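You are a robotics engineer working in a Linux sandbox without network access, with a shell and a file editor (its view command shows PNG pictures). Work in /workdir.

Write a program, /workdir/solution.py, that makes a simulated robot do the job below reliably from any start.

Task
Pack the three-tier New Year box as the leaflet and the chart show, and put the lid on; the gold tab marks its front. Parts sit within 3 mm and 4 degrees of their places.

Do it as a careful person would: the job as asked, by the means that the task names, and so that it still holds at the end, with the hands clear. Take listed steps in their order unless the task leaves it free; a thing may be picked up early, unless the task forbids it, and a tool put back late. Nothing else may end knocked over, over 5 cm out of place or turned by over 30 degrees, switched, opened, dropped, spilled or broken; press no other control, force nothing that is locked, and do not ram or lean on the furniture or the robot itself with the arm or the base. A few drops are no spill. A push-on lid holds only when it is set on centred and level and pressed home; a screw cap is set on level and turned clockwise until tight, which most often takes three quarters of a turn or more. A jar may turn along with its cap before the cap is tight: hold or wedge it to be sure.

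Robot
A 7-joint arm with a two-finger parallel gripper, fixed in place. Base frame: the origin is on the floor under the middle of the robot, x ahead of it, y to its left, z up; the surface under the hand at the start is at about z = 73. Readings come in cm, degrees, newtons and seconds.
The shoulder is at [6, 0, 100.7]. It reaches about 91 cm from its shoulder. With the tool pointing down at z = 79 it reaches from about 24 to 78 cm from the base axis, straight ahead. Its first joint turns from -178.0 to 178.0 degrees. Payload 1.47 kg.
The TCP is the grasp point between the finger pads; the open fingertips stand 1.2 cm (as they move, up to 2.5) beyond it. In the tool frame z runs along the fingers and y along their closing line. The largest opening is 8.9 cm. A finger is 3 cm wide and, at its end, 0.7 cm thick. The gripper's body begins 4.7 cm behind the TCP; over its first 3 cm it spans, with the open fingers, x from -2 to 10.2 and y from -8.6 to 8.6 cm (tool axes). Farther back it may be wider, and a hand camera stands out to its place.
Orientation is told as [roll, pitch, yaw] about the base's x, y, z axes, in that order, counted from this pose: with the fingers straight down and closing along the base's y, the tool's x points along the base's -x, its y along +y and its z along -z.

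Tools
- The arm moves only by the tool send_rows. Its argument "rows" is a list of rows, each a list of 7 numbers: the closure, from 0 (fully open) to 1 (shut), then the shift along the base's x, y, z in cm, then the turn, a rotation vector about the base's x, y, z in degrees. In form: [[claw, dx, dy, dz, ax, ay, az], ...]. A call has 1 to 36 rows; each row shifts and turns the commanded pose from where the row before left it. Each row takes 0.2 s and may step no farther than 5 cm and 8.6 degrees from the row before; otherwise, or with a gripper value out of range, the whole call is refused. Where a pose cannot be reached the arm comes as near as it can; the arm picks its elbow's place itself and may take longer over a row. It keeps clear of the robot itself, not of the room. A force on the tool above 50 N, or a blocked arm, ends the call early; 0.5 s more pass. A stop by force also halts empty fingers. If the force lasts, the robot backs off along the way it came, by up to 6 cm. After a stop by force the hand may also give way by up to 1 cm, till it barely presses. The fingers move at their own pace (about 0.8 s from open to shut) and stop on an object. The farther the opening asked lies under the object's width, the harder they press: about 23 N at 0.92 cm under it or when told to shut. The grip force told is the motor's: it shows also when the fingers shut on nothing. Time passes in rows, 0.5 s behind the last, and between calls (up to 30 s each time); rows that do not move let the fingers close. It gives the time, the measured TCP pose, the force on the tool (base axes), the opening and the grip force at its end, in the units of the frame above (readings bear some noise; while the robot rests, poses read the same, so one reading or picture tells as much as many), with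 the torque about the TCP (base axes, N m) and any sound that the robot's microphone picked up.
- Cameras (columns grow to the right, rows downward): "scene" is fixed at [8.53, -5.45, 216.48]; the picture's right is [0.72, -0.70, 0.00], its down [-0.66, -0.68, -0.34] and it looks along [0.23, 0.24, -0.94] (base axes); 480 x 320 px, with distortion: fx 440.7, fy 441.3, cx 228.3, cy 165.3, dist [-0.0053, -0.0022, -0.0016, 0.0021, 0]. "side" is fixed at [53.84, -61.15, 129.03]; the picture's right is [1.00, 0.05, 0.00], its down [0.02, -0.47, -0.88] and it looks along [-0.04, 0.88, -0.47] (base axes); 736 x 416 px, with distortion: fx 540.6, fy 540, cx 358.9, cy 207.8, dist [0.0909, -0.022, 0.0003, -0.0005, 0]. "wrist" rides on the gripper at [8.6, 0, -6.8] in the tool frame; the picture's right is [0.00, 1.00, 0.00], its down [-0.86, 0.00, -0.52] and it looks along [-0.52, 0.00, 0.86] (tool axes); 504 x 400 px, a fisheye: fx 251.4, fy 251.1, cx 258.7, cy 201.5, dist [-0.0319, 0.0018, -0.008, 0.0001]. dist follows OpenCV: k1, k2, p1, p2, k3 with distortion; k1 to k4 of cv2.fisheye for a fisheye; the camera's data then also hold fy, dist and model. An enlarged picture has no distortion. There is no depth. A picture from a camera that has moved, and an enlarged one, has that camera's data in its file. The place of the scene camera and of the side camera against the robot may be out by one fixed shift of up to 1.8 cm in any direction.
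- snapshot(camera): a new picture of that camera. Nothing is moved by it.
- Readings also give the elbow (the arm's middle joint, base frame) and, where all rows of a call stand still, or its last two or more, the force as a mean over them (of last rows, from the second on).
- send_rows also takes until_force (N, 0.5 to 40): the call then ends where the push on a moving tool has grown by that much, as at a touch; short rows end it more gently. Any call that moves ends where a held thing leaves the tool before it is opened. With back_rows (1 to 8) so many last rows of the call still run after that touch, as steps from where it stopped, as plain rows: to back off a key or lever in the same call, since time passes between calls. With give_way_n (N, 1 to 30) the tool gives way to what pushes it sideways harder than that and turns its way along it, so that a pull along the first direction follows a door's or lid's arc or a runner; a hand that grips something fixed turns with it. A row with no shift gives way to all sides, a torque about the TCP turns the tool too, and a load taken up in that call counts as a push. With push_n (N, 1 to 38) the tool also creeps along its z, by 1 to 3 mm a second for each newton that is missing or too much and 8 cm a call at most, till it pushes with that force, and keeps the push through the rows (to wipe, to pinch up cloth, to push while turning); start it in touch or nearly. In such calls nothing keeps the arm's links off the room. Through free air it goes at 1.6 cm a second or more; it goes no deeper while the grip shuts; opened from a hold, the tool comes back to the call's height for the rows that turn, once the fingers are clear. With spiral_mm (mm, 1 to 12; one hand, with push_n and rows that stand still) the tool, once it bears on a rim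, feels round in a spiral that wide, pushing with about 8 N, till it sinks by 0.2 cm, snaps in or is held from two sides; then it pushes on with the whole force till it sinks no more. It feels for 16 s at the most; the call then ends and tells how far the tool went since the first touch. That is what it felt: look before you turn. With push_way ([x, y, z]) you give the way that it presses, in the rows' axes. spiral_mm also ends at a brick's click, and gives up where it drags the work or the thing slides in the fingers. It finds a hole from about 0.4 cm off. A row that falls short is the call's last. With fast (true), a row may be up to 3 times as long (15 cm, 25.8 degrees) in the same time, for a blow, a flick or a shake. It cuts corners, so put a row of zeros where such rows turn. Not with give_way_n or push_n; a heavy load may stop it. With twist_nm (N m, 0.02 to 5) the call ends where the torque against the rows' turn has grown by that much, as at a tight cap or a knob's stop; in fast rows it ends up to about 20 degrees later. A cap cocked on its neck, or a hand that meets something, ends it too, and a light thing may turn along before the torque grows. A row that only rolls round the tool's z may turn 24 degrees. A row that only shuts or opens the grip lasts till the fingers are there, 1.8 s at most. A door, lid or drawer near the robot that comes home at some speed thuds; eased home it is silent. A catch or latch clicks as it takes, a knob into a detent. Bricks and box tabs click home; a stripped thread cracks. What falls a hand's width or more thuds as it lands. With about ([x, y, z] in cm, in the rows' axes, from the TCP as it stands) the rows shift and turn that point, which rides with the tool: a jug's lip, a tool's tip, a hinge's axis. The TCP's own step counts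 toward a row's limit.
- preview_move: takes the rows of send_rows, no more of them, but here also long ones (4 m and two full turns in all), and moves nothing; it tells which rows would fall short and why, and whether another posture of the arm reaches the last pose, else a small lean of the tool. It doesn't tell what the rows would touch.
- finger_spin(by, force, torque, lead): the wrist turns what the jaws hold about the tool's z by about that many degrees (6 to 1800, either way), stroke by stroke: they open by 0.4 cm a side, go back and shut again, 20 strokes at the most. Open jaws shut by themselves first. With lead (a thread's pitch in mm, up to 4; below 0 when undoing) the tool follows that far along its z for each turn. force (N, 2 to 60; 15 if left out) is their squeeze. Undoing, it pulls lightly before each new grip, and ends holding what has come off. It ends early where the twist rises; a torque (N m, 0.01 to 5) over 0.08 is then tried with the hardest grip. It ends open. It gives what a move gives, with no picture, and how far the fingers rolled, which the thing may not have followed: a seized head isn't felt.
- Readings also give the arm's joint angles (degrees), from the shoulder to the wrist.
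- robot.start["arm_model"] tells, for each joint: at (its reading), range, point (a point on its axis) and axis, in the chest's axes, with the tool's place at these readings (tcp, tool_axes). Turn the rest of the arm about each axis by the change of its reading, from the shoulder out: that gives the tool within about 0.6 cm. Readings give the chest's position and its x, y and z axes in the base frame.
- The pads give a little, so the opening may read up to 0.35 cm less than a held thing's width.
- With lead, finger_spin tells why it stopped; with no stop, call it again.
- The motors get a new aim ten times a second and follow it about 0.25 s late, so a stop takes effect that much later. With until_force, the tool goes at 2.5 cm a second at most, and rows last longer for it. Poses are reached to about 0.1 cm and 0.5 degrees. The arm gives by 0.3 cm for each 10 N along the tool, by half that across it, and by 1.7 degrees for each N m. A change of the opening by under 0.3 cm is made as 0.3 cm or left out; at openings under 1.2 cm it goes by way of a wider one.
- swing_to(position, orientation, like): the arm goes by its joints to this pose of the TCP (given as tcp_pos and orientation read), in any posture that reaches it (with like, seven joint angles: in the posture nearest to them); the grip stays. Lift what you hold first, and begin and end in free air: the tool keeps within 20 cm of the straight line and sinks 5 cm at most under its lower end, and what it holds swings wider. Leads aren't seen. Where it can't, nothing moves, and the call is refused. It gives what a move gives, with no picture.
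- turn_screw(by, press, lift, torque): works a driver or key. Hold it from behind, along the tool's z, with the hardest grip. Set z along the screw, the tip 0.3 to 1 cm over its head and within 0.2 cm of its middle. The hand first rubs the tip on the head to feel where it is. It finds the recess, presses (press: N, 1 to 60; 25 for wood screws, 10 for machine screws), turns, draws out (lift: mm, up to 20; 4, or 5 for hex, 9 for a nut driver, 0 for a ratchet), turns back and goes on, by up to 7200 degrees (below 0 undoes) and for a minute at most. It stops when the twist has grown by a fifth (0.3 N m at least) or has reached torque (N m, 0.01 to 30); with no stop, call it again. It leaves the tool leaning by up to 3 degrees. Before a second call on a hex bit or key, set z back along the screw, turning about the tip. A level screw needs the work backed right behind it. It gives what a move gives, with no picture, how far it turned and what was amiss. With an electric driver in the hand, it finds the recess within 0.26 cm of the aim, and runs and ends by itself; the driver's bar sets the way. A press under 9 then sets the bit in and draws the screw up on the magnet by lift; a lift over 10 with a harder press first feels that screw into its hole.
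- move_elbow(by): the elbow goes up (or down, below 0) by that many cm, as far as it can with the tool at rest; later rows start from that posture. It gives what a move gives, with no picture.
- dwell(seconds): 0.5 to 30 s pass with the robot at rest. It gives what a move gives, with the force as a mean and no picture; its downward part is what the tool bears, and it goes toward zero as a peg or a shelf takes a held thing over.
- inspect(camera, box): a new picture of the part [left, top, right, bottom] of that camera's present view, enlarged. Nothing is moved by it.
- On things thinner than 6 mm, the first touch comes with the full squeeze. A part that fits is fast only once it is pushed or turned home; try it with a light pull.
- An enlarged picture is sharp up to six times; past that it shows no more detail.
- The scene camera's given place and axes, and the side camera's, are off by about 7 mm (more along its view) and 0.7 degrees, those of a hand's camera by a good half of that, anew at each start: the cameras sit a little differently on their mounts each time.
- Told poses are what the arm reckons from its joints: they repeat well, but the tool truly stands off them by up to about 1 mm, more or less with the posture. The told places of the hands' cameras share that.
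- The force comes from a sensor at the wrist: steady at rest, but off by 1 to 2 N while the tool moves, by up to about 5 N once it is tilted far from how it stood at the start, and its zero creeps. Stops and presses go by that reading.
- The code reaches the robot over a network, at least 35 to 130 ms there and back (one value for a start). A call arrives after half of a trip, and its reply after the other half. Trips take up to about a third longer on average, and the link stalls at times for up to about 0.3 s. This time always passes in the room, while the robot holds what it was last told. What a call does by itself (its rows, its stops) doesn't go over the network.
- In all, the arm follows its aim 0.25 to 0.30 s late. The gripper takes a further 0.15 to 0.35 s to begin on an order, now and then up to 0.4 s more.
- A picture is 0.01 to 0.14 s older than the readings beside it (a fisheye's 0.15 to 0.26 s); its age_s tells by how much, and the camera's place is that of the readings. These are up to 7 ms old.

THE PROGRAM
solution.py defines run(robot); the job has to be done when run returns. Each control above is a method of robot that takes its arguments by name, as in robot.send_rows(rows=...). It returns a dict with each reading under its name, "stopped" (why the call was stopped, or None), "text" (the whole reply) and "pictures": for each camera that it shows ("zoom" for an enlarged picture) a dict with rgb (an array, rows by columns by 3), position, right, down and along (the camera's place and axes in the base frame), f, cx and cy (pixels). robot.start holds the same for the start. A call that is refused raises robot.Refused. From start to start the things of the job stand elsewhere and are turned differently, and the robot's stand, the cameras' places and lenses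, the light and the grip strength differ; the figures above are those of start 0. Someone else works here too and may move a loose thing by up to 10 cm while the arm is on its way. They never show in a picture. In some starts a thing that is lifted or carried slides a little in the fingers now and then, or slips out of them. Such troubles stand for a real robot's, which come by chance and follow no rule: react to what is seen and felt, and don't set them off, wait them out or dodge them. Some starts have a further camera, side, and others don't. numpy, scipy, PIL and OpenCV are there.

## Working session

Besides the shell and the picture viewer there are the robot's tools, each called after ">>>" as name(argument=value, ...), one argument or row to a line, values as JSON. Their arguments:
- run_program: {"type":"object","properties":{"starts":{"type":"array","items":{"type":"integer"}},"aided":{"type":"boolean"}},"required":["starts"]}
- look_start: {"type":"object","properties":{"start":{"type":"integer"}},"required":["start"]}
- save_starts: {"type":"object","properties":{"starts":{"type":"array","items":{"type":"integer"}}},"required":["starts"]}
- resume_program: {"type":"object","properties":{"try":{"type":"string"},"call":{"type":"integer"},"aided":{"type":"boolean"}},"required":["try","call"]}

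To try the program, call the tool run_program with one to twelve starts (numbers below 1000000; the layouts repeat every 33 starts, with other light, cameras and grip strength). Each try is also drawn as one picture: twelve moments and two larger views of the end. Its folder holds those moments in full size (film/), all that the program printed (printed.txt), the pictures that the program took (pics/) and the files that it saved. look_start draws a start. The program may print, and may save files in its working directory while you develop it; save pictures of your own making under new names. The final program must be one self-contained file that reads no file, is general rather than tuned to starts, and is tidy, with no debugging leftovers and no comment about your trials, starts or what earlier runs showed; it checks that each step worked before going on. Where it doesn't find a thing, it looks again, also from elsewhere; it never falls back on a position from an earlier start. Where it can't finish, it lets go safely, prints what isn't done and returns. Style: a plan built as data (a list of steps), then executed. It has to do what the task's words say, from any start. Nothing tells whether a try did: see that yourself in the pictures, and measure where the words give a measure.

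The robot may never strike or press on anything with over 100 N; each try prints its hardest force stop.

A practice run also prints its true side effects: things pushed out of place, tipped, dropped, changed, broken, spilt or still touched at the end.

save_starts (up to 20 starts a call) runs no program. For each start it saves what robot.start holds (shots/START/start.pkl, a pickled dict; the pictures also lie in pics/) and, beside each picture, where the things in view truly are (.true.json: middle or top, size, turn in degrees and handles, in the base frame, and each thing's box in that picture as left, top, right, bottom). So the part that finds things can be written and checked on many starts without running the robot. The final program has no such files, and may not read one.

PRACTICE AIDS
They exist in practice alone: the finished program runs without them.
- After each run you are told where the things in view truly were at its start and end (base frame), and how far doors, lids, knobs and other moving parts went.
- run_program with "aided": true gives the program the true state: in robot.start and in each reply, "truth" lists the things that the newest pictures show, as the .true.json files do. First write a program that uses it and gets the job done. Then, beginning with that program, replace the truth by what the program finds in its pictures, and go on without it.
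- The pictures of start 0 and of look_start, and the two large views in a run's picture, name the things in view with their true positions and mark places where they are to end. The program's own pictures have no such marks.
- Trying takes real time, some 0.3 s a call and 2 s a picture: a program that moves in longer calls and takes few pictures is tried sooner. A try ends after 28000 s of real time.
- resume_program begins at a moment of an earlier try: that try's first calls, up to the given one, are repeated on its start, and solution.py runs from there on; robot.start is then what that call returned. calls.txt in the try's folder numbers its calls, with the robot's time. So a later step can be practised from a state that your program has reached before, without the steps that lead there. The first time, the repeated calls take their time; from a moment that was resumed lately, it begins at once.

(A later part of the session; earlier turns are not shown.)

```bash
cd /workdir; cat src/30_camera.py src/35_edges.py src/37_search.py
```

```text
# ---------------------------------------------------------------- pictures


def fingertip(gap):
    """How far the fingertips stand beyond the TCP at an opening."""
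    return float(np.interp(gap, [0.0, 2.0, 3.5, 4.9, 6.5, 7.8, WIDEST], [2.5, 2.48, 2.4, 2.25, 1.95, 1.6, 1.2]))


def finger_blocks(gap):
    """Pad, back rib and knuckle of each finger, as opposite corners in the hand's axes."""
    tip, half = fingertip(gap), gap / 2
    blocks = [((-1.6, half, tip - 4.1), (1.6, half + 0.7, tip)),
              ((-0.8, half + 0.7, tip - 4.4), (0.8, half + 1.4, tip - 0.85)),
              ((-1.7, half, -7.0), (1.7, half + 4.2, tip - 4.3))]
    return [(np.multiply(low, (1, side, 1)), np.multiply(high, (1, side, 1))) for low, high in blocks for side in (1, -1)]


class View:
    """A picture of the hand camera, with the place that it was taken from."""

    def __init__(self, picture, hand, gap, camera):
        self.rgb = picture["rgb"].astype(np.float32)
        self.focus = np.array([picture["f"], picture.get("fy", picture["f"])])
        self.middle = np.array([picture["cx"], picture["cy"]])
        self.bend = picture["dist"] if picture.get("model") == "fisheye" else None
        self.axes = hand[:3, :3].T @ np.c_[picture["right"], picture["down"], picture["along"]]
        self.hand, self.gap, self.camera = hand, gap, camera
        self.clear = self.outside_hand()

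    @property
    def pose(self):
        return self.hand @ frame(self.camera.seat + self.camera.error[:3], turn(self.camera.error[3:]) @ self.axes)

    @property
    def eye(self):
        return self.pose[:3, 3]

    def project(self, points):
        pose = self.pose
        local = (np.asarray(points, float) - pose[:3, 3]) @ pose[:3, :3]
        if self.bend is None:
            return local[..., :2] / np.maximum(local[..., 2:], 0.3) * self.focus + self.middle
        across = np.maximum(np.linalg.norm(local[..., :2], axis=-1, keepdims=True), 1e-9)
        angle = np.minimum(np.arctan2(across, local[..., 2:]), 1.3)
        bent = angle * np.polyval(np.r_[self.bend[::-1], 1.0], angle ** 2)
        return local[..., :2] / across * bent * self.focus + self.middle

    def outline(self, points):
        """The pixels that a convex body covers."""
        mask = np.zeros(self.rgb.shape[:2], np.uint8)
        hull = cv2.convexHull(np.clip(self.project(points), -3000, 3000).round().astype(np.int32))
        return cv2.fillConvexPoly(mask, hull, 1) > 0

    def outside_hand(self):
        """The pixels that show the room, not the hand or the lens's dark edge."""
        clear = np.ones(self.rgb.shape[:2], bool)
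        for low, high in finger_blocks(self.gap):
            low, high = np.minimum(low, high) - 0.25, np.maximum(low, high) + 0.25
            clear &= ~self.outline(carry(self.hand, corners(low, high)))
        if self.bend is not None:
            rows, columns = np.indices(clear.shape)
            clear &= (np.hypot(columns - self.middle[0], rows - self.middle[1]) < 0.93 * self.focus[0]) & (rows < 360)
        return clear

    def without(self, points):
        """This view less the pixels that a convex body covers."""
        view = copy.copy(self)
        view.clear = self.clear & ~self.outline(points)
        return view

    def read(self, pixels, layer):
        shape = pixels.shape[:-1]
        pixels = pixels.reshape(-1, shape[-1], 2).astype(np.float32)
        values = cv2.remap(layer, pixels[..., 0], pixels[..., 1], cv2.INTER_LINEAR)
        return values.reshape(shape + layer.shape[2:])

    def logs(self, points):
        """The log colours that this view shows at some points."""
        return np.log(self.read(self.project(points), self.rgb) + 10)


class Camera:
    """The hand camera and what is known of its seat on the hand."""

    def __init__(self, robot, arm):
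        self.robot, self.arm = robot, arm
        picture = robot.start["pictures"]["wrist"]
        self.seat = carry(np.linalg.inv(arm.pose), picture["position"])
        self.error = np.zeros(6)
        self.first = View(picture, arm.pose, arm.gap, self)

    def wide(self):
        return View(self.robot.snapshot(camera="wrist")["pictures"]["wrist"], self.arm.pose, self.arm.gap, self)

    def close(self, points):
        """An enlarged picture round the points."""
        in_hand = carry(np.linalg.inv(self.arm.pose), points)
        pixels = self.first.project(carry(self.first.hand, in_hand))
        limits = np.array(self.first.rgb.shape[1::-1])
        half = np.clip(np.ptp(pixels, axis=0).max() / 2, 40, limits.min() / 2 - 1)
        middle = np.clip((pixels.min(0) + pixels.max(0)) / 2, half, limits - half - 1)
        box = [int(v) for v in np.r_[middle - half, middle + half]]
        return View(self.robot.inspect(camera="wrist", box=box)["pictures"]["zoom"], self.arm.pose, self.arm.gap, self)


class Sheet:
    """A square of a plane, in cells, that pictures are laid out on."""

    def __init__(self, pose, half, cell):
        steps = np.arange(-round(half / cell), round(half / cell) + 1) * cell
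        x, y = np.meshgrid(steps, steps)
        self.cell, self.points = cell, carry(pose, np.stack([x, y, 0 * x], -1))
        self.pose, self.half = pose, steps[-1]

    def distance_from(self, position):
        return np.linalg.norm(self.points[..., :2] - position[:2], axis=-1)

    def laid_out(self, views):
        """The log colours of the views on this sheet, each cell mostly from the view that looks straightest at it."""
        total, weights = np.zeros(self.points.shape), np.zeros(self.points.shape[:2])
        for view in views:
            pixels, rays = view.project(self.points), self.points - view.eye
            inside = view.read(pixels, cv2.distanceTransform(view.clear.astype(np.uint8), cv2.DIST_L2, 3))
            weight = (np.abs(rays @ self.pose[:3, 2]) / np.linalg.norm(rays, axis=-1)) ** 24 * np.minimum(inside / 8, 1)
            total += weight[..., None] * np.log(view.read(pixels, view.rgb) + 10)
            weights += weight
        unseen = weights < 1e-12
        nearest = tuple(ndimage.distance_transform_edt(unseen, return_distances=False, return_indices=True))
        return (total / np.maximum(weights, 1e-12)[..., None]).astype(np.float32)[nearest]

    def best_places(self, layers, stencil, yaws, allowed, count=1, spacing=4.0):
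        """Scores and poses of the allowed places where a stencil matches the layers best."""
        grid = Sheet(frame(), min(11.0, self.half), self.cell).points
        scores = []
        for yaw in yaws:
            local = grid @ turn(UP * yaw)
            weights = stencil(local[..., 0], local[..., 1])
            scores.append(sum(filtered(layer, weight) for layer, weight in zip(layers, weights)))
        best, places = np.where(allowed, np.max(scores, axis=0), -np.inf), []
        for _ in range(count):
            row, column = np.unravel_index(best.argmax(), best.shape)
            yaw = yaws[int(np.argmax([score[row, column] for score in scores]))]
            places.append((float(best[row, column]), frame(self.points[row, column], self.pose[:3, :3] @ turn(UP * yaw))))
            best[self.distance_from(self.points[row, column]) < spacing] = -np.inf
        return places


def filtered(layer, weights):
    return cv2.filter2D(layer, -1, np.float32(weights))


def mean_over(region):
    return region / region.sum()


def redness(logs):
    return logs[..., 0] - logs[..., 1]


def yellowness(logs):
    return logs[..., 1] - logs[..., 2]


def tones(logs):
    return np.stack([logs[..., 1], redness(logs), yellowness(logs)], -1)


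def slopes(logs, cell, blur):
    """The colour gradient's strength (0 to 1) and its direction, as cosine and sine of twice the angle."""
    smooth = tones(cv2.GaussianBlur(logs, (0, 0), blur / cell)) * np.float32([1.0, 1.5, 1.5])
    down, right = np.gradient(smooth, cell, axis=(0, 1))
    energy = (right ** 2 + down ** 2).sum(-1)
    parts = energy, (right ** 2 - down ** 2).sum(-1), 2 * (right * down).sum(-1)
    return [np.float32(part / (energy + 0.004 / blur ** 2)) for part in parts]
# ---------------------------------------------------------------- fitting edges

RED, PALE, GOLD = (1.0, -1.0, 0.0), (0.3, 0.5, 0.2), (0.5, 0.5, -1.0)


@dataclass
class Edge:
    """Points of an edge; the colour mix `rising` grows along `across`, or any colour changes there if it is None."""
    points: np.ndarray
    along: np.ndarray
    across: np.ndarray
    rising: tuple = None


def straight(start, end, across, rising, spacing=0.35):
    count = max(3, round(np.linalg.norm(np.subtract(end, start)) / spacing))
    along = np.subtract(end, start) / np.linalg.norm(np.subtract(end, start))
    return Edge(np.linspace(start, end, count), np.tile(along, (count, 1)), np.tile(across, (count, 1)), rising)


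def circle(radius, height, rising, angles=np.arange(0, 360, 6)):
    out = np.array([toward(angle) for angle in angles])
    return Edge(out * radius + UP * height, np.cross(UP, out), -out, rising)


def square(half, height, rising, inward=True):
    sides = [(toward(angle), toward(angle + 90)) for angle in (0, 90, 180, 270)]
    return [straight(out * half + UP * height - side * (half - 0.4), out * half + UP * height + side * (half - 0.4),
                     -out if inward else out, rising) for out, side in sides]


def silhouette(eye, middles, radii, bearings, rising):
    """For each ball, the point of its outline that lies toward a bearing."""
    rays = (eye - middles) / np.linalg.norm(eye - middles, axis=1, keepdims=True)
    along = np.cross(rays, [toward(angle) for angle in bearings])
    along /= np.linalg.norm(along, axis=1, keepdims=True)
    out = np.cross(along, rays)
    return Edge(middles + out * radii[:, None], along, -out, rising)


@dataclass
class Marks:
    """Where one view shows the edge points of a part."""
    view: View
    points: np.ndarray
    pixels: np.ndarray
    normals: np.ndarray
    spread: np.ndarray
    looked_for: int

    def misses(self, pose):
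        return ((self.view.project(carry(pose, self.points)) - self.pixels) * self.normals).sum(1) / self.spread


def trace(view, pose, edge, reach, slack):
    """Looks across an edge, up to reach each way, for the step in the picture."""
    points = carry(pose, edge.points)
    pixels = view.project(points)
    along, across = (view.project(points + 0.02 * way @ pose[:3, :3].T) - pixels for way in (edge.along, edge.across))
    along /= np.maximum(np.linalg.norm(along, axis=1, keepdims=True), 1e-9)
    normals = along[:, ::-1] * [1, -1]
    normals *= np.where((normals * across).sum(1) < 0, -1, 1)[:, None]
    scale = view.focus[0] / np.linalg.norm(points - view.eye, axis=1)
    span = np.maximum(reach * scale, 2.0)
    steps = np.arange(-math.ceil(span.max()) - 4, math.ceil(span.max()) + 4.1, 0.5)
    lines = pixels[:, None] + normals[:, None] * steps[:, None]
    sideways = along[:, None] * np.clip(0.06 * scale, 0.7, 3.0)[:, None, None]
    colours = np.mean([view.read(lines + sideways * k, view.rgb) for k in (-1, -0.5, 0, 0.5, 1)], axis=0)
    change = 2 * ndimage.gaussian_filter1d(colours, 1.8, axis=1, order=1, mode="nearest")
    change = np.linalg.norm(change, axis=-1) / 1.7 if edge.rising is None else change @ edge.rising
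    peaks = (change > np.roll(change, 1, 1)) & (change >= np.roll(change, -1, 1)) & (np.abs(steps) <= span[:, None])
    best = np.where(peaks, change * np.exp(-0.5 * (steps / span[:, None]) ** 2), 0).argmax(1).clip(1, len(steps) - 2)
    rows = np.arange(len(points))
    before, peak, after = (change[rows, best + k] for k in (-1, 0, 1))
    offset = steps[best] + 0.25 * (after - before) / np.maximum(2 * peak - before - after, 1e-6)
    found = pixels + normals * offset[:, None]
    clear = view.clear.astype(np.float32)
    shown = view.read(pixels[None], clear)[0] > 0.99
    good = shown & peaks[rows, best] & (peak > 1.5) & (view.read(found[None], clear)[0] > 0.99)
    spread = np.hypot(0.3 + 2.0 / np.maximum(peak, 1.5), slack * scale)
    return edge.points[good], found[good], normals[good], spread[good], int(shown.sum())


def marks(view, part, pose, reach):
    eye = carry(np.linalg.inv(pose), view.eye)
    *columns, looked_for = zip(*(trace(view, pose, edge, reach, part.slack) for edge in part.edges(eye)))
    return Marks(view, *(np.concatenate(column) for column in columns), sum(looked_for))


def softened(misses, scale):
    """Residuals whose squares sum to a loss that lets outliers go."""
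    return np.sign(misses) * scale * np.sqrt(np.log1p((misses / scale) ** 2))


def fit(part, views, guess, freedom, reaches=(0.6, 0.3, 0.15, 0.08)):
    """The pose near a guess at which the part's edges lie on the pictures, and the share of them that do.

    freedom tells how far the guess may be out, in shift and turn along its own axes."""
    freedom = np.asarray(freedom, float)
    free, step = freedom > 0, np.zeros(6)

    def posed(values):
        step[free] = values * freedom[free]
        return nudged(guess, step)

    values = np.zeros(free.sum())
    for reach in reaches:
        found = [marks(view, part, posed(values), reach) for view in views]
        values = least_squares(
            lambda v: np.concatenate([softened(m.misses(posed(v)), 1.0 + 8 * reach) for m in found] + [3 * v]),
            values, max_nfev=12).x
    pose = posed(values)
    return pose, sum((np.abs(m.misses(pose)) < 2).sum() for m in found) / max(30, sum(m.looked_for for m in found))


def calibrate(camera, part, views):
    """Finds the camera's true seat, and with it the place of a level part whose height is known."""
    guess, values = part.pose, np.zeros(9)
    slack = np.array([2.0, 2.0, 5.0, 0.4, 0.4, 0.4, 0.6, 0.6, 0.6])

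    def misses(trial, found, scale):
        x, y, yaw, *error = trial * slack
        camera.error, part.pose = np.array(error), nudged(guess, [x, y, 0, 0, 0, yaw])
        return np.concatenate([softened(m.misses(part.pose), scale) for m in found] + [3 * trial])

    for reach in (0.9, 0.5, 0.25, 0.12, 0.08):
        found = [marks(view, part, part.pose, reach) for view in views]
        values = least_squares(misses, values, args=(found, 1.0 + 8 * reach), max_nfev=15).x
        misses(values, found, 1.0)
    return sum((np.abs(m.misses(part.pose)) < 2).sum() for m in found) / max(30, sum(m.looked_for for m in found))
# ---------------------------------------------------------------- searching in any attitude


class Shape:
    """A convex body: points along its edges, each with the two faces that meet there, and spots of known colour.

    A spot is a point, the way it faces, and its tones against the wood's."""
    slack = 0.03

    def __init__(self, vertices, spots, spread):
        hull, rows = ConvexHull(vertices), []
        for face, other in itertools.combinations(range(len(hull.simplices)), 2):
            ends = hull.points[np.intersect1d(hull.simplices[face], hull.simplices[other])]
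            first, second = hull.equations[[face, other], :3]
            if len(ends) == 2 and first @ second < 0.999:
                length = np.linalg.norm(ends[1] - ends[0])
                count = math.ceil(length / 0.7)
                rows += [(ends[0] + (ends[1] - ends[0]) * (k + 0.5) / count, (ends[1] - ends[0]) / length, first, second)
                         for k in range(count)]
        self.points, self.along, *self.faces = np.moveaxis(np.array(rows), 1, 0)
        self.sharp = (self.faces[0] * self.faces[1]).sum(1) < 0.8
        self.spots, self.facing, self.tones = np.moveaxis(np.array(spots, float), 1, 0)
        self.spread = spread

    def shown(self, eyes):
        """Which points lie on the outline or on a sharp edge in sight, for each eye."""
        first, second = (eyes @ normals.T > (self.points * normals).sum(1) for normals in self.faces)
        return (first != second) | (self.sharp & first)

    def edges(self, eye):
        shown = self.shown(eye)
        return [Edge(self.points[shown], self.along[shown], -sum(self.faces)[shown])]


def wood_tones(views):
    """The tones of the well-lit table."""
    seen = np.concatenate([tones(np.log(view.rgb + 10))[view.clear][::50] for view in views])
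    seen = seen[(seen[:, 1] < 0.5) & (seen[:, 2] > 0.15)]
    return np.median(seen[seen[:, 0] >= np.median(seen[:, 0])], axis=0)


class Evidence:
    """The edges and tones that a view shows; the edges are blurred so as to tell of near misses."""

    def __init__(self, view, middle, wood):
        logs = np.log(view.rgb + 10)
        self.view, self.cell = view, np.linalg.norm(view.eye - middle) / view.focus[0]
        clear = ndimage.binary_erosion(view.clear)[..., None]
        self.tones = np.where(clear, tones(cv2.blur(logs, (5, 5))) - wood, 9)
        self.sharp = self.edges = np.dstack(slopes(logs, self.cell, 0.07)[1:]) * clear

    def blur(self, by):
        edges = cv2.GaussianBlur(self.sharp, (0, 0), by / self.cell) @ (1, 1j) * (1 + by / 0.15)
        self.edges = np.pad((edges / np.maximum(np.abs(edges), 1))[1:-1, 1:-1], 1)

    def scores(self, shape, poses, every):
        """How well each of many poses lays a shape on the picture, going by every so many of its points."""
        def project(points):
            return self.view.project(points @ poses[:, :3, :3].transpose(0, 2, 1) + poses[:, None, :3, 3])

        def read(layer, pixels):
            columns, rows = np.moveaxis(pixels.round().astype(int).clip(0, np.array(layer.shape[1::-1]) - 1), -1, 0)
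            return layer[rows, columns]

        eyes = np.einsum("nij,ni->nj", poses[:, :3, :3], self.view.eye - poses[:, :3, 3])
        shown, pixels = shape.shown(eyes)[:, ::every], project(shape.points[::every])
        along = (project((shape.points + 0.05 * shape.along)[::every]) - pixels) @ (1, 1j)
        edges = -(read(self.edges, pixels) * np.conj(along) / (along + 1e-9)).real
        facing = np.maximum(eyes @ shape.facing.T / np.linalg.norm(eyes, axis=1, keepdims=True), 0) + 1e-6
        like = np.exp(-(((read(self.tones, project(shape.spots)) - shape.tones) / shape.spread) ** 2).sum(-1))
        return np.average(edges, 1, shown + 1e-6) * (0.1 + 0.9 * np.average(like, 1, facing))


def jiggled(poses, shift, angle, random):
    """Poses shifted and turned at random by about so much."""
    poses = poses.copy()
    poses[:, :3, :3] = turn(random.normal(0, angle, (len(poses), 3))) @ poses[:, :3, :3]
    poses[:, :3, 3] += random.normal(0, shift, (len(poses), 3))
    return poses


def likeliest(shape, views, poses, random):
    """Breeds many poses toward what the views show. Gives the best and its score (0 to 1)."""
    middle, wood = poses[:, :3, 3].mean(0), wood_tones(views)
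    evidence = [Evidence(view, middle, wood) for view in views]
    size = np.linalg.norm(np.ptp(shape.points, axis=0)) / 2

    def rated(poses, every):
        chunks = np.array_split(poses, 1 + len(poses) // 3000)
        return np.concatenate([np.mean([one.scores(shape, chunk, every) for one in evidence], axis=0) for chunk in chunks])

    for keep, blur, every in ((5000, 0.4, 7), (2000, 0.35, 3), (800, 0.25, 2), (300, 0.18, 2), (100, 0.12, 1), (30, 0.06, 1)):
        for one in evidence:
            one.blur(blur)
        scores = rated(poses, every)
        order = np.argsort(-scores)[:keep]
        poses, scores = poses[order], scores[order]
        for boldness in (3, 1, 1, 0.5) * 5:
            trials = jiggled(poses, 0.6 * blur, 60 * boldness * blur / size, random)
            new = rated(trials, every)
            poses, scores = np.where((new > scores)[:, None, None], trials, poses), np.maximum(new, scores)
    return poses[scores.argmax()], scores.max()
```

```bash
cd /workdir; cat src/40_parts.py src/50_room.py
```

```text
# ---------------------------------------------------------------- the parts

PAD = 1.6


@dataclass
class Grip:
    """A hand pose in a part's axes, with the opening to come in with."""
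    hand: np.ndarray
    opening: float
    cost: float = 0.0


def pinch(point, width, deep, pitch=0.0, heading=0.0):
    """The hand pose whose pads, shut to width, reach deep under a point; pitch swings the fingertips toward heading."""
    rise = PAD * (math.cos(math.radians(pitch)) + abs(math.sin(math.radians(pitch)))) - deep
    pad = frame(np.add(point, UP * rise), turn(UP * heading) @ turn(lean_toward(0, pitch)))
    return pad @ hand_at(UP * (fingertip(width) - PAD), 0)


class Part:
    """A thing of the job. Its origin is the middle of its top rim, edge or face."""
    blocks = ()                         # its body, as opposite corners
    period = 360                        # the turn after which it looks the same
    level = TABLE                       # the height at which a survey looks for it
    yaws = (0,)                         # the turns in which a survey looks for it
    freedom = (0.4, 0.4, 0.3, 1, 1, 3)  # how far a first guess of its pose may be out
    slack = 0.012                       # how far its edges may lie off their model
    sure = 0.6                          # the support from which a measurement counts
    grips = ()                          # grips for packing it
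    rough_grips = ()                    # grips that only do for bringing it to a better place
    step_back = 0.0                     # how far behind the grip it is best looked at from
    aslant = 10.0                       # the tilt from which it does not stand level
    width = parting = 0.0               # the opening that holds it, and the one that lets it go in the box
    play = None                         # how it may shift and turn in the fingers, if that can be seen
    aside = 0.0                         # how far off it is held so as not to hide the box
    slant = frame()                     # its pose when let go, from its place in the box
    seat = 0.0                          # its height over the rim of the tier that takes it
    leeway = 0.35                       # how high over that it may be felt to stop
    pace = 0.2                          # how far it is lowered in a row
    press = 0.0                         # the push that sends it home
    tolerance = (0.3, 0.3, 0.25)        # how far off its place it may be seen

    def __init__(self, name, pose=None):
        self.name, self.pose = name, pose

    @property
    def position(self):
        return self.pose[:3, 3]

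    def hull(self, margin=0.0, pose=None):
        points = np.concatenate([corners(*block) for block in self.blocks])
        return carry(self.pose if pose is None else pose, corners(points.min(0) - margin, points.max(0) + margin))

    def distance_to(self, points):
        """How far points lie from its footprint."""
        middle, size, yaw = cv2.minAreaRect(np.float32(self.hull()[:, :2]))
        local = (points[..., :2] - middle) @ turn(UP * yaw)[:2, :2]
        return np.linalg.norm(np.maximum(np.abs(local) - np.divide(size, 2), 0), axis=-1)

    def matched(self, views, plane, reach, yaws):
        """The score and pose of its stencil's best match on a plane, within reach of the plane's middle."""
        sheet = Sheet(plane, reach + 11, 0.12)
        layers = self.layers(sheet.laid_out(views), sheet.cell)
        return sheet.best_places(layers, self.stencil, yaws, sheet.distance_from(plane[:3, 3]) <= reach)[0]

    def measure(self, views, reach=3.0):
        """Its pose within reach of where it was, and how well the views bear that out (0 to 1)."""
        return fit(self, views, self.matched(views, self.pose, reach, range(-12, 13, 3))[1], self.freedom)

    def refine(self, view):
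        """Like measure, where its pose is nearly known."""
        return fit(self, [view], self.pose, self.freedom)


class Tier(Part):
    blocks = [((-7.8, 7.3, -5.8), (7.8, 7.8, 0)), ((-7.8, -7.8, -5.8), (7.8, -7.3, 0)),
              ((7.3, -7.8, -5.8), (7.8, 7.8, 0)), ((-7.8, -7.8, -5.8), (-7.3, 7.8, 0))]
    period, level, yaws = 90, TABLE + 5.8, range(0, 90, 4)
    grips = [Grip(pinch((0, y, 0), 0.5, 1.55), 2.4) for y in (7.55, -7.55)]
    width, parting, play = 0.5, 1.6, (0.2, 0.2, 0.4, 2, 1.5, 1)
    aside, seat, press = 3.3, 5.2, 6.0

    @staticmethod
    def layers(logs, cell):
        return [np.clip((redness(logs) - 0.35) / 0.4, 0, 1)]

    @staticmethod
    def stencil(x, y):
        out = np.maximum(abs(x), abs(y))
        return [mean_over((out > 5.5) & (out < 7.2)) - mean_over((out > 7.5) & (out < 8.7))]

    def edges(self, eye):
        return square(7.31, 0, RED)


class BottomTier(Tier):
    """The footed tier; y points from the gold tab to the back."""
    blocks = Tier.blocks + [((-8.8, -9.6, -7.0), (8.8, 8.8, -5.9))]
    level = TABLE + 7.0

    def face_front(self, views):
        """Turns its axes to the gold tab. Tells by how much that side outshines the others."""
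        x, y = np.meshgrid(np.linspace(-6, 6, 61), np.linspace(-8.9, -8.35, 5))
        sides, shine = [turned(self.pose, yaw) for yaw in (0, 90, 180, 270)], []
        for side in sides:
            view = min(views, key=lambda view: carry(np.linalg.inv(side), view.eye)[1])
            gold = yellowness(view.logs(carry(side, np.stack([x, y, 0 * x - 6.1], -1))))
            shine.append(np.median(gold[abs(x) < 2.6]) - np.median(gold[abs(x) > 3.6]))
        self.pose = sides[int(np.argmax(shine))]
        return max(shine) - sorted(shine)[-2]


class Lid(Part):
    blocks = [((-7.8, -7.8, -1.15), (7.8, 7.8, 0)), ((-1.1, -1.1, 0), (1.1, 1.1, 2.05))]
    period, level, yaws = 90, TABLE + 1.15, range(0, 90, 5)
    grips = [Grip(pinch((0, 0, 2.05), 2.25, 1.55, pitch), 4.5, abs(pitch) / 15) for pitch in (0, 12, 20, 28, 36, -12, -20)]
    width, parting, play = 2.25, 4.0, (0.3, 0.2, 0.4, 1.5, 2, 2)
    aside, seat, press = 3.3, 0.55, 12.0

    @staticmethod
    def layers(logs, cell):
        return [np.minimum(yellowness(logs), 1.0) + 0.3 * logs[..., 1]]

    @staticmethod
    def stencil(x, y):
        out, radius = np.maximum(abs(x), abs(y)), np.hypot(x, y)
        return [0.6 * mean_over((radius > 1.5) & (radius < 2.8)) - 0.5 * mean_over((radius > 3.4) & (radius < 5))
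                + 0.4 * mean_over((out > 8.1) & (out < 9)) - 0.5 * mean_over((out > 6) & (out < 7.5))]

    def edges(self, eye):
        outline = square(7.8, 0, None, inward=False)
        for edge in outline:
            if edge.across[0] @ eye > 7.8:
                edge.points[:, 2] = -0.55
        return outline + [circle(3.0, 0.03, GOLD)]


class Divider(Part):
    """A long divider with its notch up; x runs along it."""
    half = 7.2
    blocks = [((-half, -0.2, -3.6), (half, 0.2, 0))]
    period, freedom = 180, (0.2, 0.3, 0.15, 0, 0, 2)
    grips = [Grip(pinch((-1.5, 0, 0), 0.4, 1.5), 1.5)]
    width, parting, play = 0.4, 1.4, (0.08, 0.1, 0.4, 0, 0.5, 0.5)
    seat, leeway, pace, press, tolerance = -1.3, 0.9, 0.12, 6.0, (0.8, 0.25, 0.8)

    def tipped(self, x, up, pitch):
        """Its pose, from its place, when shifted and tipped about its lower corner at the +x end."""
        corner = np.array([self.half, 0, -3.6])
        return frame(corner + (x, 0, up), turn((0, pitch, 0))) @ frame(-corner)

    def edges(self, eye):
        """The sides of its top, and those ends whose face does not show."""
        half = self.half
        sides = [straight((0.4 - half, y, 0), (half - 0.4, y, 0), (0, -5 * y, 0), PALE, half / 18) for y in (0.2, -0.2)]
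        return sides + [straight((end * half, -0.08, 0), (end * half, 0.08, 0), (-end, 0, 0), PALE, 0.02)
                        for end in (1, -1) if end * eye[0] < half + 0.3]


class CrossDivider(Divider):
    """A long divider with its notch down. It is held where the fingers clear the one that it crosses."""
    grips = [Grip(pinch((-2.2, 0, 0), 0.4, 1.5), 1.5)]


class ShortDivider(Divider):
    """The short divider; its notch is underneath, at x = -3.2."""
    half = 4.0
    blocks = [((-half, -0.2, -3.6), (half, 0.2, 0))]
    period, step_back = 360, 4.5
    grips = [Grip(pinch((-0.9, 0, 0), 0.4, 1.5), 1.5), Grip(pinch((1.0, 0, 0), 0.4, 1.5, heading=180), 1.5)]


class Rack(Part):
    """The rack with its dividers; y points from the short one to the hindmost."""
    blocks = [((-7.3, -9.0, -4.4), (7.3, 9.0, -2.4))]
    level, yaws, freedom = TABLE + 4.4, range(0, 360, 3), (0.4, 0.4, 0, 0, 0, 3)
    slots = [("first lower divider", Divider, 7.5), ("second lower divider", Divider, 4.5), ("third lower divider", Divider, 1.5),
             ("first crossing divider", CrossDivider, -1.5), ("second crossing divider", CrossDivider, -4.5),
             ("short divider", ShortDivider, -7.5)]

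    @staticmethod
    def layers(logs, cell):
        return [logs[..., 1]]

    @staticmethod
    def stencil(x, y):
        span, off = (abs(x) < np.where(y < -6, 3.8, 7)) & (abs(y) < 9), abs(y % 3 - 1.5)
        return [mean_over(span & (off < 0.25)) - mean_over(span & (off > 0.6))]

    def measure(self, views, reach=1.2):
        yaws = [half_turn + yaw for half_turn in (0, 180) for yaw in (-3, -1.5, 0, 1.5, 3)]
        return fit(self, views, self.matched(views, self.pose, reach, yaws)[1], self.freedom, (0.4, 0.2, 0.1))

    def dividers(self):
        return [kind(name, self.pose @ frame((0, y, 0), yaw=180)) for name, kind, y in self.slots]

    def edges(self, eye):
        return [Edge(edge.points + (0, y, 0), edge.along, edge.across, edge.rising)
                for name, kind, y in self.slots for edge in kind(name).edges(eye)]


class Cup(Part):
    blocks = [((-2.2, -1.2, -2.65), (2.2, 1.2, 1.0)), ((-1.2, -2.2, -2.65), (1.2, 2.2, 1.0))]
    period, level, freedom, sure, step_back = 15, TABLE + 3.1, (0.5, 0.5, 0.6, 15, 15, 0), 0.5, 4.5
    grips = [Grip(pinch((0, 0, 0), 4.55, 1.6), opening, cost) for opening, cost in ((7.0, 0.0), (5.8, 1.0))]
    rough_grips = [Grip(pinch((0, 0, 0), 4.55, 1.6, pitch), 7.0, abs(pitch) / 15) for pitch in (0, 12, 24, 34, 42, 50, -12, -24)]
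    width, parting, seat, leeway, tolerance = 4.55, 5.0, -2.25, 1.5, (0.3, 0.3, 0.5)
    # Tones of the food and of the rim against the wood round them, and the weight of each tone.
    foods = {"taro": (-0.19, 0.02, -0.02, -0.80, -0.34, -0.75), "carrot": (-0.55, 0.59, 0.37, -0.40, -0.58, 0.17),
             "lotus root": (0.18, -0.11, -0.19, -0.90, 0.15, -0.07), "kelp roll": (-1.06, -0.16, 0.06, -0.06, -0.01, 0.59),
             "black bean": (-1.44, 0.00, -0.22, 0.22, -0.12, -0.25), "chestnut": (-0.04, 0.07, 1.06, -0.80, 0.16, -0.79),
             "green bean": (-0.20, -0.51, 0.58, -0.09, 0.18, -0.38), "salmon roe": (-1.07, 0.84, 0.27, -0.17, -0.87, -0.31),
             "fish cake": (-0.43, 0.44, -0.52, -0.36, -0.17, -0.36), "egg roll": (-0.63, 0.36, 0.48, -0.41, 0.42, 0.52)}
    weights = np.float32([0.5, 1.0, 1.0, 0.25, 0.7, 0.6])

    @classmethod
    def layers(cls, logs, cell):
        radius = Sheet(frame(), 5.0, cell).distance_from(UP)
        around = mean_over((radius > 3.2) & (radius < 5))
        seen = np.dstack([filtered(tones(logs), mean_over(ring) - around) for ring in (radius < 1.4, abs(radius - 2.08) < 0.23)])
        blurred = np.float32(list(cls.foods.values())) * np.float32([0.8] * 3 + [0.45] * 3)
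        return slopes(logs, cell, 0.2) + [np.min([np.linalg.norm((seen - food) * cls.weights, axis=-1) for food in blurred], axis=0)]

    @staticmethod
    def stencil(x, y):
        radius, angle = np.hypot(x, y), 2 * np.arctan2(y, x)
        ring = mean_over((radius > 1.6) & (radius < 2.7))
        return [0.2 * mean_over(radius < 1.5) - 0.4 * mean_over((radius > 3.2) & (radius < 5)),
                ring * np.cos(angle), ring * np.sin(angle), -0.7 * (radius == 0)]

    @staticmethod
    def rim_stencil(x, y):
        radius, angle = np.hypot(x, y), 2 * np.arctan2(y, x)
        ring = mean_over(np.exp(-((radius - 2.3) / 0.06) ** 2) + 0.7 * np.exp(-((radius - 2.1) / 0.06) ** 2))
        return [ring * np.cos(angle), ring * np.sin(angle)]

    def edges(self, eye):
        return [circle(2.3, 0, None), circle(2.1, 0, None)]

    def matched(self, views, plane, reach, yaws=(0,)):
        sheet = Sheet(plane, reach + 2.5, 0.06)
        layers = np.mean([slopes(sheet.laid_out([view]), sheet.cell, 0.05)[1:] for view in views], axis=0)
        return sheet.best_places(layers, self.rim_stencil, yaws, sheet.distance_from(plane[:3, 3]) <= reach)[0]

    def on_planes(self, views, planes, reach):
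        """The best match on some planes, with a level one favoured."""
        score, guess = max((self.matched(views, plane, reach) for plane in planes), key=lambda match: match[0] + 0.03 * (tilt_of(match[1]) < 1))
        tilt = 15 if tilt_of(guess) > 1 and len(views) > 1 else 0
        pose, support = fit(self, views, guess, (0.5, 0.5, 0.6 if len(views) > 1 else 0.2, tilt, tilt, 0), (0.09, 0.07, 0.05))
        return pose, min(score, support + 0.2)

    def measure(self, views, reach=2.2):
        """A cup stands on the table, on the board or aslant on the board's edge."""
        leans = [(2.65, (0, 0, 0)), (3.65, (0, 0, 0))]
        leans += [(3.25, toward(360 * k / count) * tilt) for tilt, count in ((14, 8), (24, 12)) for k in range(count)]
        return self.on_planes(views, [frame((*self.position[:2], TABLE + height), turn(lean)) for height, lean in leans], reach)

    def refine(self, view):
        return self.on_planes([view], [self.pose], 1.4)

    def unlikeness(self, view):
        """How far its colours lie from those of each food; a printed dot is like none."""
        def ring(inner, outer, height):
            points = [[toward(angle) * radius + UP * height for angle in range(0, 360, 6)] for radius in np.linspace(inner, outer, 7)]
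            return view.logs(carry(self.pose, points)).reshape(-1, 3)

        food, rim, wood = ring(0.5, 1.4, 0.8), ring(2.13, 2.27, 0), tones(ring(3.6, 4.4, -2))
        wood = np.median(wood[wood[:, 0] >= np.median(wood[:, 0])], axis=0)
        seen = np.r_[np.median(tones(food), axis=0) - wood, np.median(tones(rim), axis=0) - wood]
        plain = food.std(0).mean() < 0.09
        return {name: 9.0 if plain else float(np.linalg.norm((seen - known) * self.weights)) for name, known in self.foods.items()}


class Tray(Part):
    """The prawn tray. There is no room for fingers beside it in the box, so it is held by one end and
    stood on the other."""
    blocks = [((-5.8, -2.3, -2.0), (5.8, 2.3, 0)), ((-5.2, -1.6, 0), (5.2, 1.6, 1.7))]
    period, level, yaws = 180, TABLE + 3.2, range(0, 180, 6)
    freedom, slack, aslant = (0.5, 0.5, 0.6, 10, 6, 4), 0.035, 5.0
    grips = [Grip(pinch((-4.3, 0, 0), 4.6, 1.55, 20), 6.8)]
    rough_grips = [Grip(pinch((0, 0, 0), 4.6, 1.1, pitch), 7.0, abs(pitch) / 15) for pitch in (0, 15, 30, 45, -15)]
    width, parting, play = 4.6, 5.0, (0.3, 0.1, 0.4, 0, 4, 0.5)
    slide = 0.5  # how far it runs on as its high end comes down
    slant = frame((5.7 - slide, 0, -2.0), turn((0, 20, 0))) @ frame((-5.7, 0, 2.0))
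    seat, leeway, tolerance = -2.9, 1.0, (0.3, 0.3, 0.5)
    # Middle and radius of the segments of one prawn, from head to tail; the other lies the other way round.
    segments = np.array([(-4.4 + 8.8 * k, 0.69 + 0.53 * math.sin(math.pi * k), 0.84 - 0.44 * k, 0.79 - 0.41 * k)
                         for k in np.linspace(0, 1, 8)])

    @staticmethod
    def layers(logs, cell):
        return [np.clip(redness(logs), 0.1, 0.7), slopes(logs, cell, 0.2)[0]]

    @classmethod
    def stencil(cls, x, y):
        out = np.maximum(abs(x) - 5.7, abs(y) - 2.2)
        prawns = np.any([np.hypot((side * x - a) / 0.85, (side * y - b) / radius) < 1
                         for a, b, _, radius in cls.segments for side in (1, -1)], axis=0)
        return [mean_over(prawns) - mean_over(~prawns & (out < 0.8)), 0.5 * (mean_over(out < -0.5) - mean_over((out > 1.5) & (out < 4)))]

    def edges(self, eye):
        balls = [(*segment, angle - 1.8 * segment[0]) for segment in self.segments for angle in (90, -90)]
        balls += [(-4.49, 0.66, 0.84, 0.74, angle) for angle in range(120, 241, 20)]
        balls += [(4.95, 0.54, 0.4, 0.25, angle) for angle in (-30, 0, 30)]
        balls = np.r_[balls, np.multiply(balls, (-1, -1, 1, 1, 1)) + (0, 0, 0, 0, 180)]
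        sides = [straight((-5.2, y, -0.1), (5.2, y, -0.1), (0, -y / 2.25, 0), None, 0.7) for y in (2.25, -2.25) if eye[1] / y < 1]
        return [silhouette(eye, balls[:, :3], balls[:, 3], balls[:, 4], RED)] + sides

    def measure(self, views, reach=3.0):
        """It lies on the table, on the board or aslant on the board's edge."""
        planes = [frame((*self.position[:2], TABLE + height), yaw=yaw_of(self.pose)) for height in (2.6, 3.1, 3.6)]
        prawns = max((self.matched(views, plane, reach, range(-15, 16, 3)) for plane in planes), key=lambda match: match[0])[1]
        guesses = [nudged(prawns, [0, 0, 0, roll, 0, 0]) @ frame(-0.6 * UP) for roll in (0, 14, -14)]
        guesses = [fit(self, views, guess, (0.5, 0.5, 0.5, 4, 6, 4), (0.5, 0.3))[0] for guess in guesses]
        return max((fit(self, views, guess, self.freedom, (0.25, 0.15, 0.1)) for guess in guesses), key=lambda found: found[1])

    def refine(self, view):
        return fit(self, [view], self.pose, (0.4, 0.4, 0.2, 0, 0, 2), (0.4, 0.25, 0.15, 0.1))
# ---------------------------------------------------------------- room for the hand

HAND_BLOCKS = [((-3.8, -5.5, -16.0), (3.8, 5.5, -6.5)),
               ((7.0, -1.8, -10.5), (11.5, 1.8, -5.6)),
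               ((3.0, -1.0, -14.0), (8.0, 1.0, -8.5)),
               ((-6.5, -3.0, -14.0), (0.0, 3.0, -9.0)),
               ((-5.0, -5.0, -30.0), (5.0, 5.0, -16.0))]
STRETCH = 64.9
PAPER_LEAN = 29.0


def hand_blocks(gap):
    return finger_blocks(gap) + HAND_BLOCKS


def hand_corners(hand, gap):
    return carry(hand, np.concatenate([corners(*block) for block in hand_blocks(gap)]))


def stretch(hand):
    """How far the wrist is from the shoulder at a hand pose."""
    along, outward = hand[:3, 2], toward(azimuth(hand[:3, 3]))
    outward = outward - along * (outward @ along)
    return np.linalg.norm(hand[:3, 3] - 24.7 * along - 7.6 * outward / np.linalg.norm(outward) - SHOULDER)


def reachable(hand):
    """Whether the arm gets to a hand pose that points downward, with some stretch and wrist roll to spare."""
    _, radius, _, roll = polar(hand)[:4]
    return hand[2, 2] < -0.45 and 13.0 < stretch(hand) < STRETCH - 0.8 and radius > 20.0 and abs(roll) + tilt_of(hand) / 2 < 166


def within_reach(hand, spare=0.3):
    """The pose, drawn in toward the shoulder if it is too far out."""
    while stretch(hand) > STRETCH - spare and apart(hand[:3, 3], SHOULDER) > 30:
        hand = shifted(hand, -toward(azimuth(hand[:3, 3])) * 0.25)
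    return hand


def overlook(angle, radius):
    """A hand pose high over the table whose camera looks down near a place given from the shoulder."""
    return from_polar(np.r_[angle, np.clip(radius - 3, 34, 60), 108, 0, lean_toward(0, 26)])


def over(position):
    return overlook(azimuth(position), apart(position, SHOULDER))


class Scene:
    """The parts as they were last seen, and the room that they leave."""

    def __init__(self):
        self.parts = {}
        self.packed = []
        self.papers = []
        self.spread = []
        self.blocked = []

    @property
    def top_tier(self):
        return [part for part in self.packed if isinstance(part, Tier)][-1]

    def others(self, part):
        return [other for other in self.parts.values() if other is not part and other.pose is not None]

    def height(self, without=None):
        return max([BottomTier.level] + [part.hull()[:, 2].max() for part in self.others(without)])

    def depth(self, points, without, floor):
        """How far points lie under a floor, or under the top of any other part near them."""
        tops = [np.where(part.distance_to(points) < 2.0, part.hull()[:, 2].max(), floor) for part in self.others(without)]
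        return np.max(tops + [0 * points[..., 2] + floor], axis=0) - points[..., 2]

    def move_box(self, pose):
        """Takes a new pose of the top tier; all that is packed goes along."""
        change = pose @ np.linalg.inv(self.top_tier.pose)
        for part in self.packed:
            part.pose = change @ part.pose

    def place_papers(self, back):
        """The leaflet and the chart lean back behind the hindmost parts, roughly across a direction."""
        for angle in (back - 8, back + 8):
            foot = max((part.hull() @ toward(angle)).max() for part in self.parts.values()) + 1.5
            normal = turn(lean_toward(angle, -PAPER_LEAN)) @ toward(angle)
            self.papers.append((normal, normal @ (toward(angle) * foot + UP * TABLE)))

    def in_papers(self, points):
        """How deep some points reach into the space where the papers may stand."""
        return max([0.0] + [(points @ normal).max() - offset for normal, offset in self.papers])

    def obstacles(self, without, box_height=None):
        """Points all over the other parts; with box_height, as they will be once the box has grown to that."""
        points = [carry(part.pose, skin(part.blocks)) for part in self.others(without)]
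        if box_height:
            tier = self.top_tier
            points.append(carry(tier.pose, skin([((-7.8, -7.8, 0), (7.8, 7.8, box_height - tier.position[2]))])))
        return np.concatenate(points)

    def cost(self, hand, opening, obstacles):
        """How awkward a hand pose is; infinite where it can't be had."""
        body = hand_corners(hand, opening)
        if not reachable(hand) or body[:, 2].min() < TABLE + 0.15:
            return math.inf
        local, room = carry(np.linalg.inv(hand), obstacles), 1.2
        local = local[(np.abs(local[:, 1]) < 10) & (local[:, 2] < 4) & (np.abs(local[:, 0] - 2.5) < 10.5)]
        for low, high in hand_blocks(opening):
            beyond = np.abs(local - np.add(low, high) / 2) - np.abs(np.subtract(high, low)) / 2
            room = np.linalg.norm(np.maximum(beyond, 0), axis=1).min(initial=room)
        failures = sum(apart(hand[:3, 3], old[:3, 3]) < 2 and abs(hand[:3, 1] @ old[:3, 1]) > 0.85 for old in self.blocked)
        return math.inf if room < 0.2 else 2 * (1.2 - room) + self.in_papers(body) + (polar(hand)[3] / 100) ** 2 + 3 * failures

    def lookout(self, part, hand, opening, up):
        """A pose over a grip to look at the part from; farther back, where there is room for that."""
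        above, obstacles = within_reach(shifted(hand, UP * up)), self.obstacles(part)
        poses = [within_reach(backed(above, part.step_back * share), 0.9) for share in (0.5, 1.0)]
        return poses[1] if part.step_back and all(self.cost(pose, opening, obstacles) < math.inf for pose in poses) else above

    def ways_to_grip(self, part, grips, obstacles, pose=None):
        """Cost, grip and the part's pose as that grip takes it, for all that can be had, best first."""
        stances = [turned(part.pose if pose is None else pose, yaw) for yaw in range(0, 360, part.period)]
        ways = [(grip.cost + self.cost(stance @ grip.hand, grip.opening, obstacles), grip, stance)
                for grip in grips for stance in stances]
        return sorted((way for way in ways if way[0] < math.inf), key=lambda way: way[0])
```

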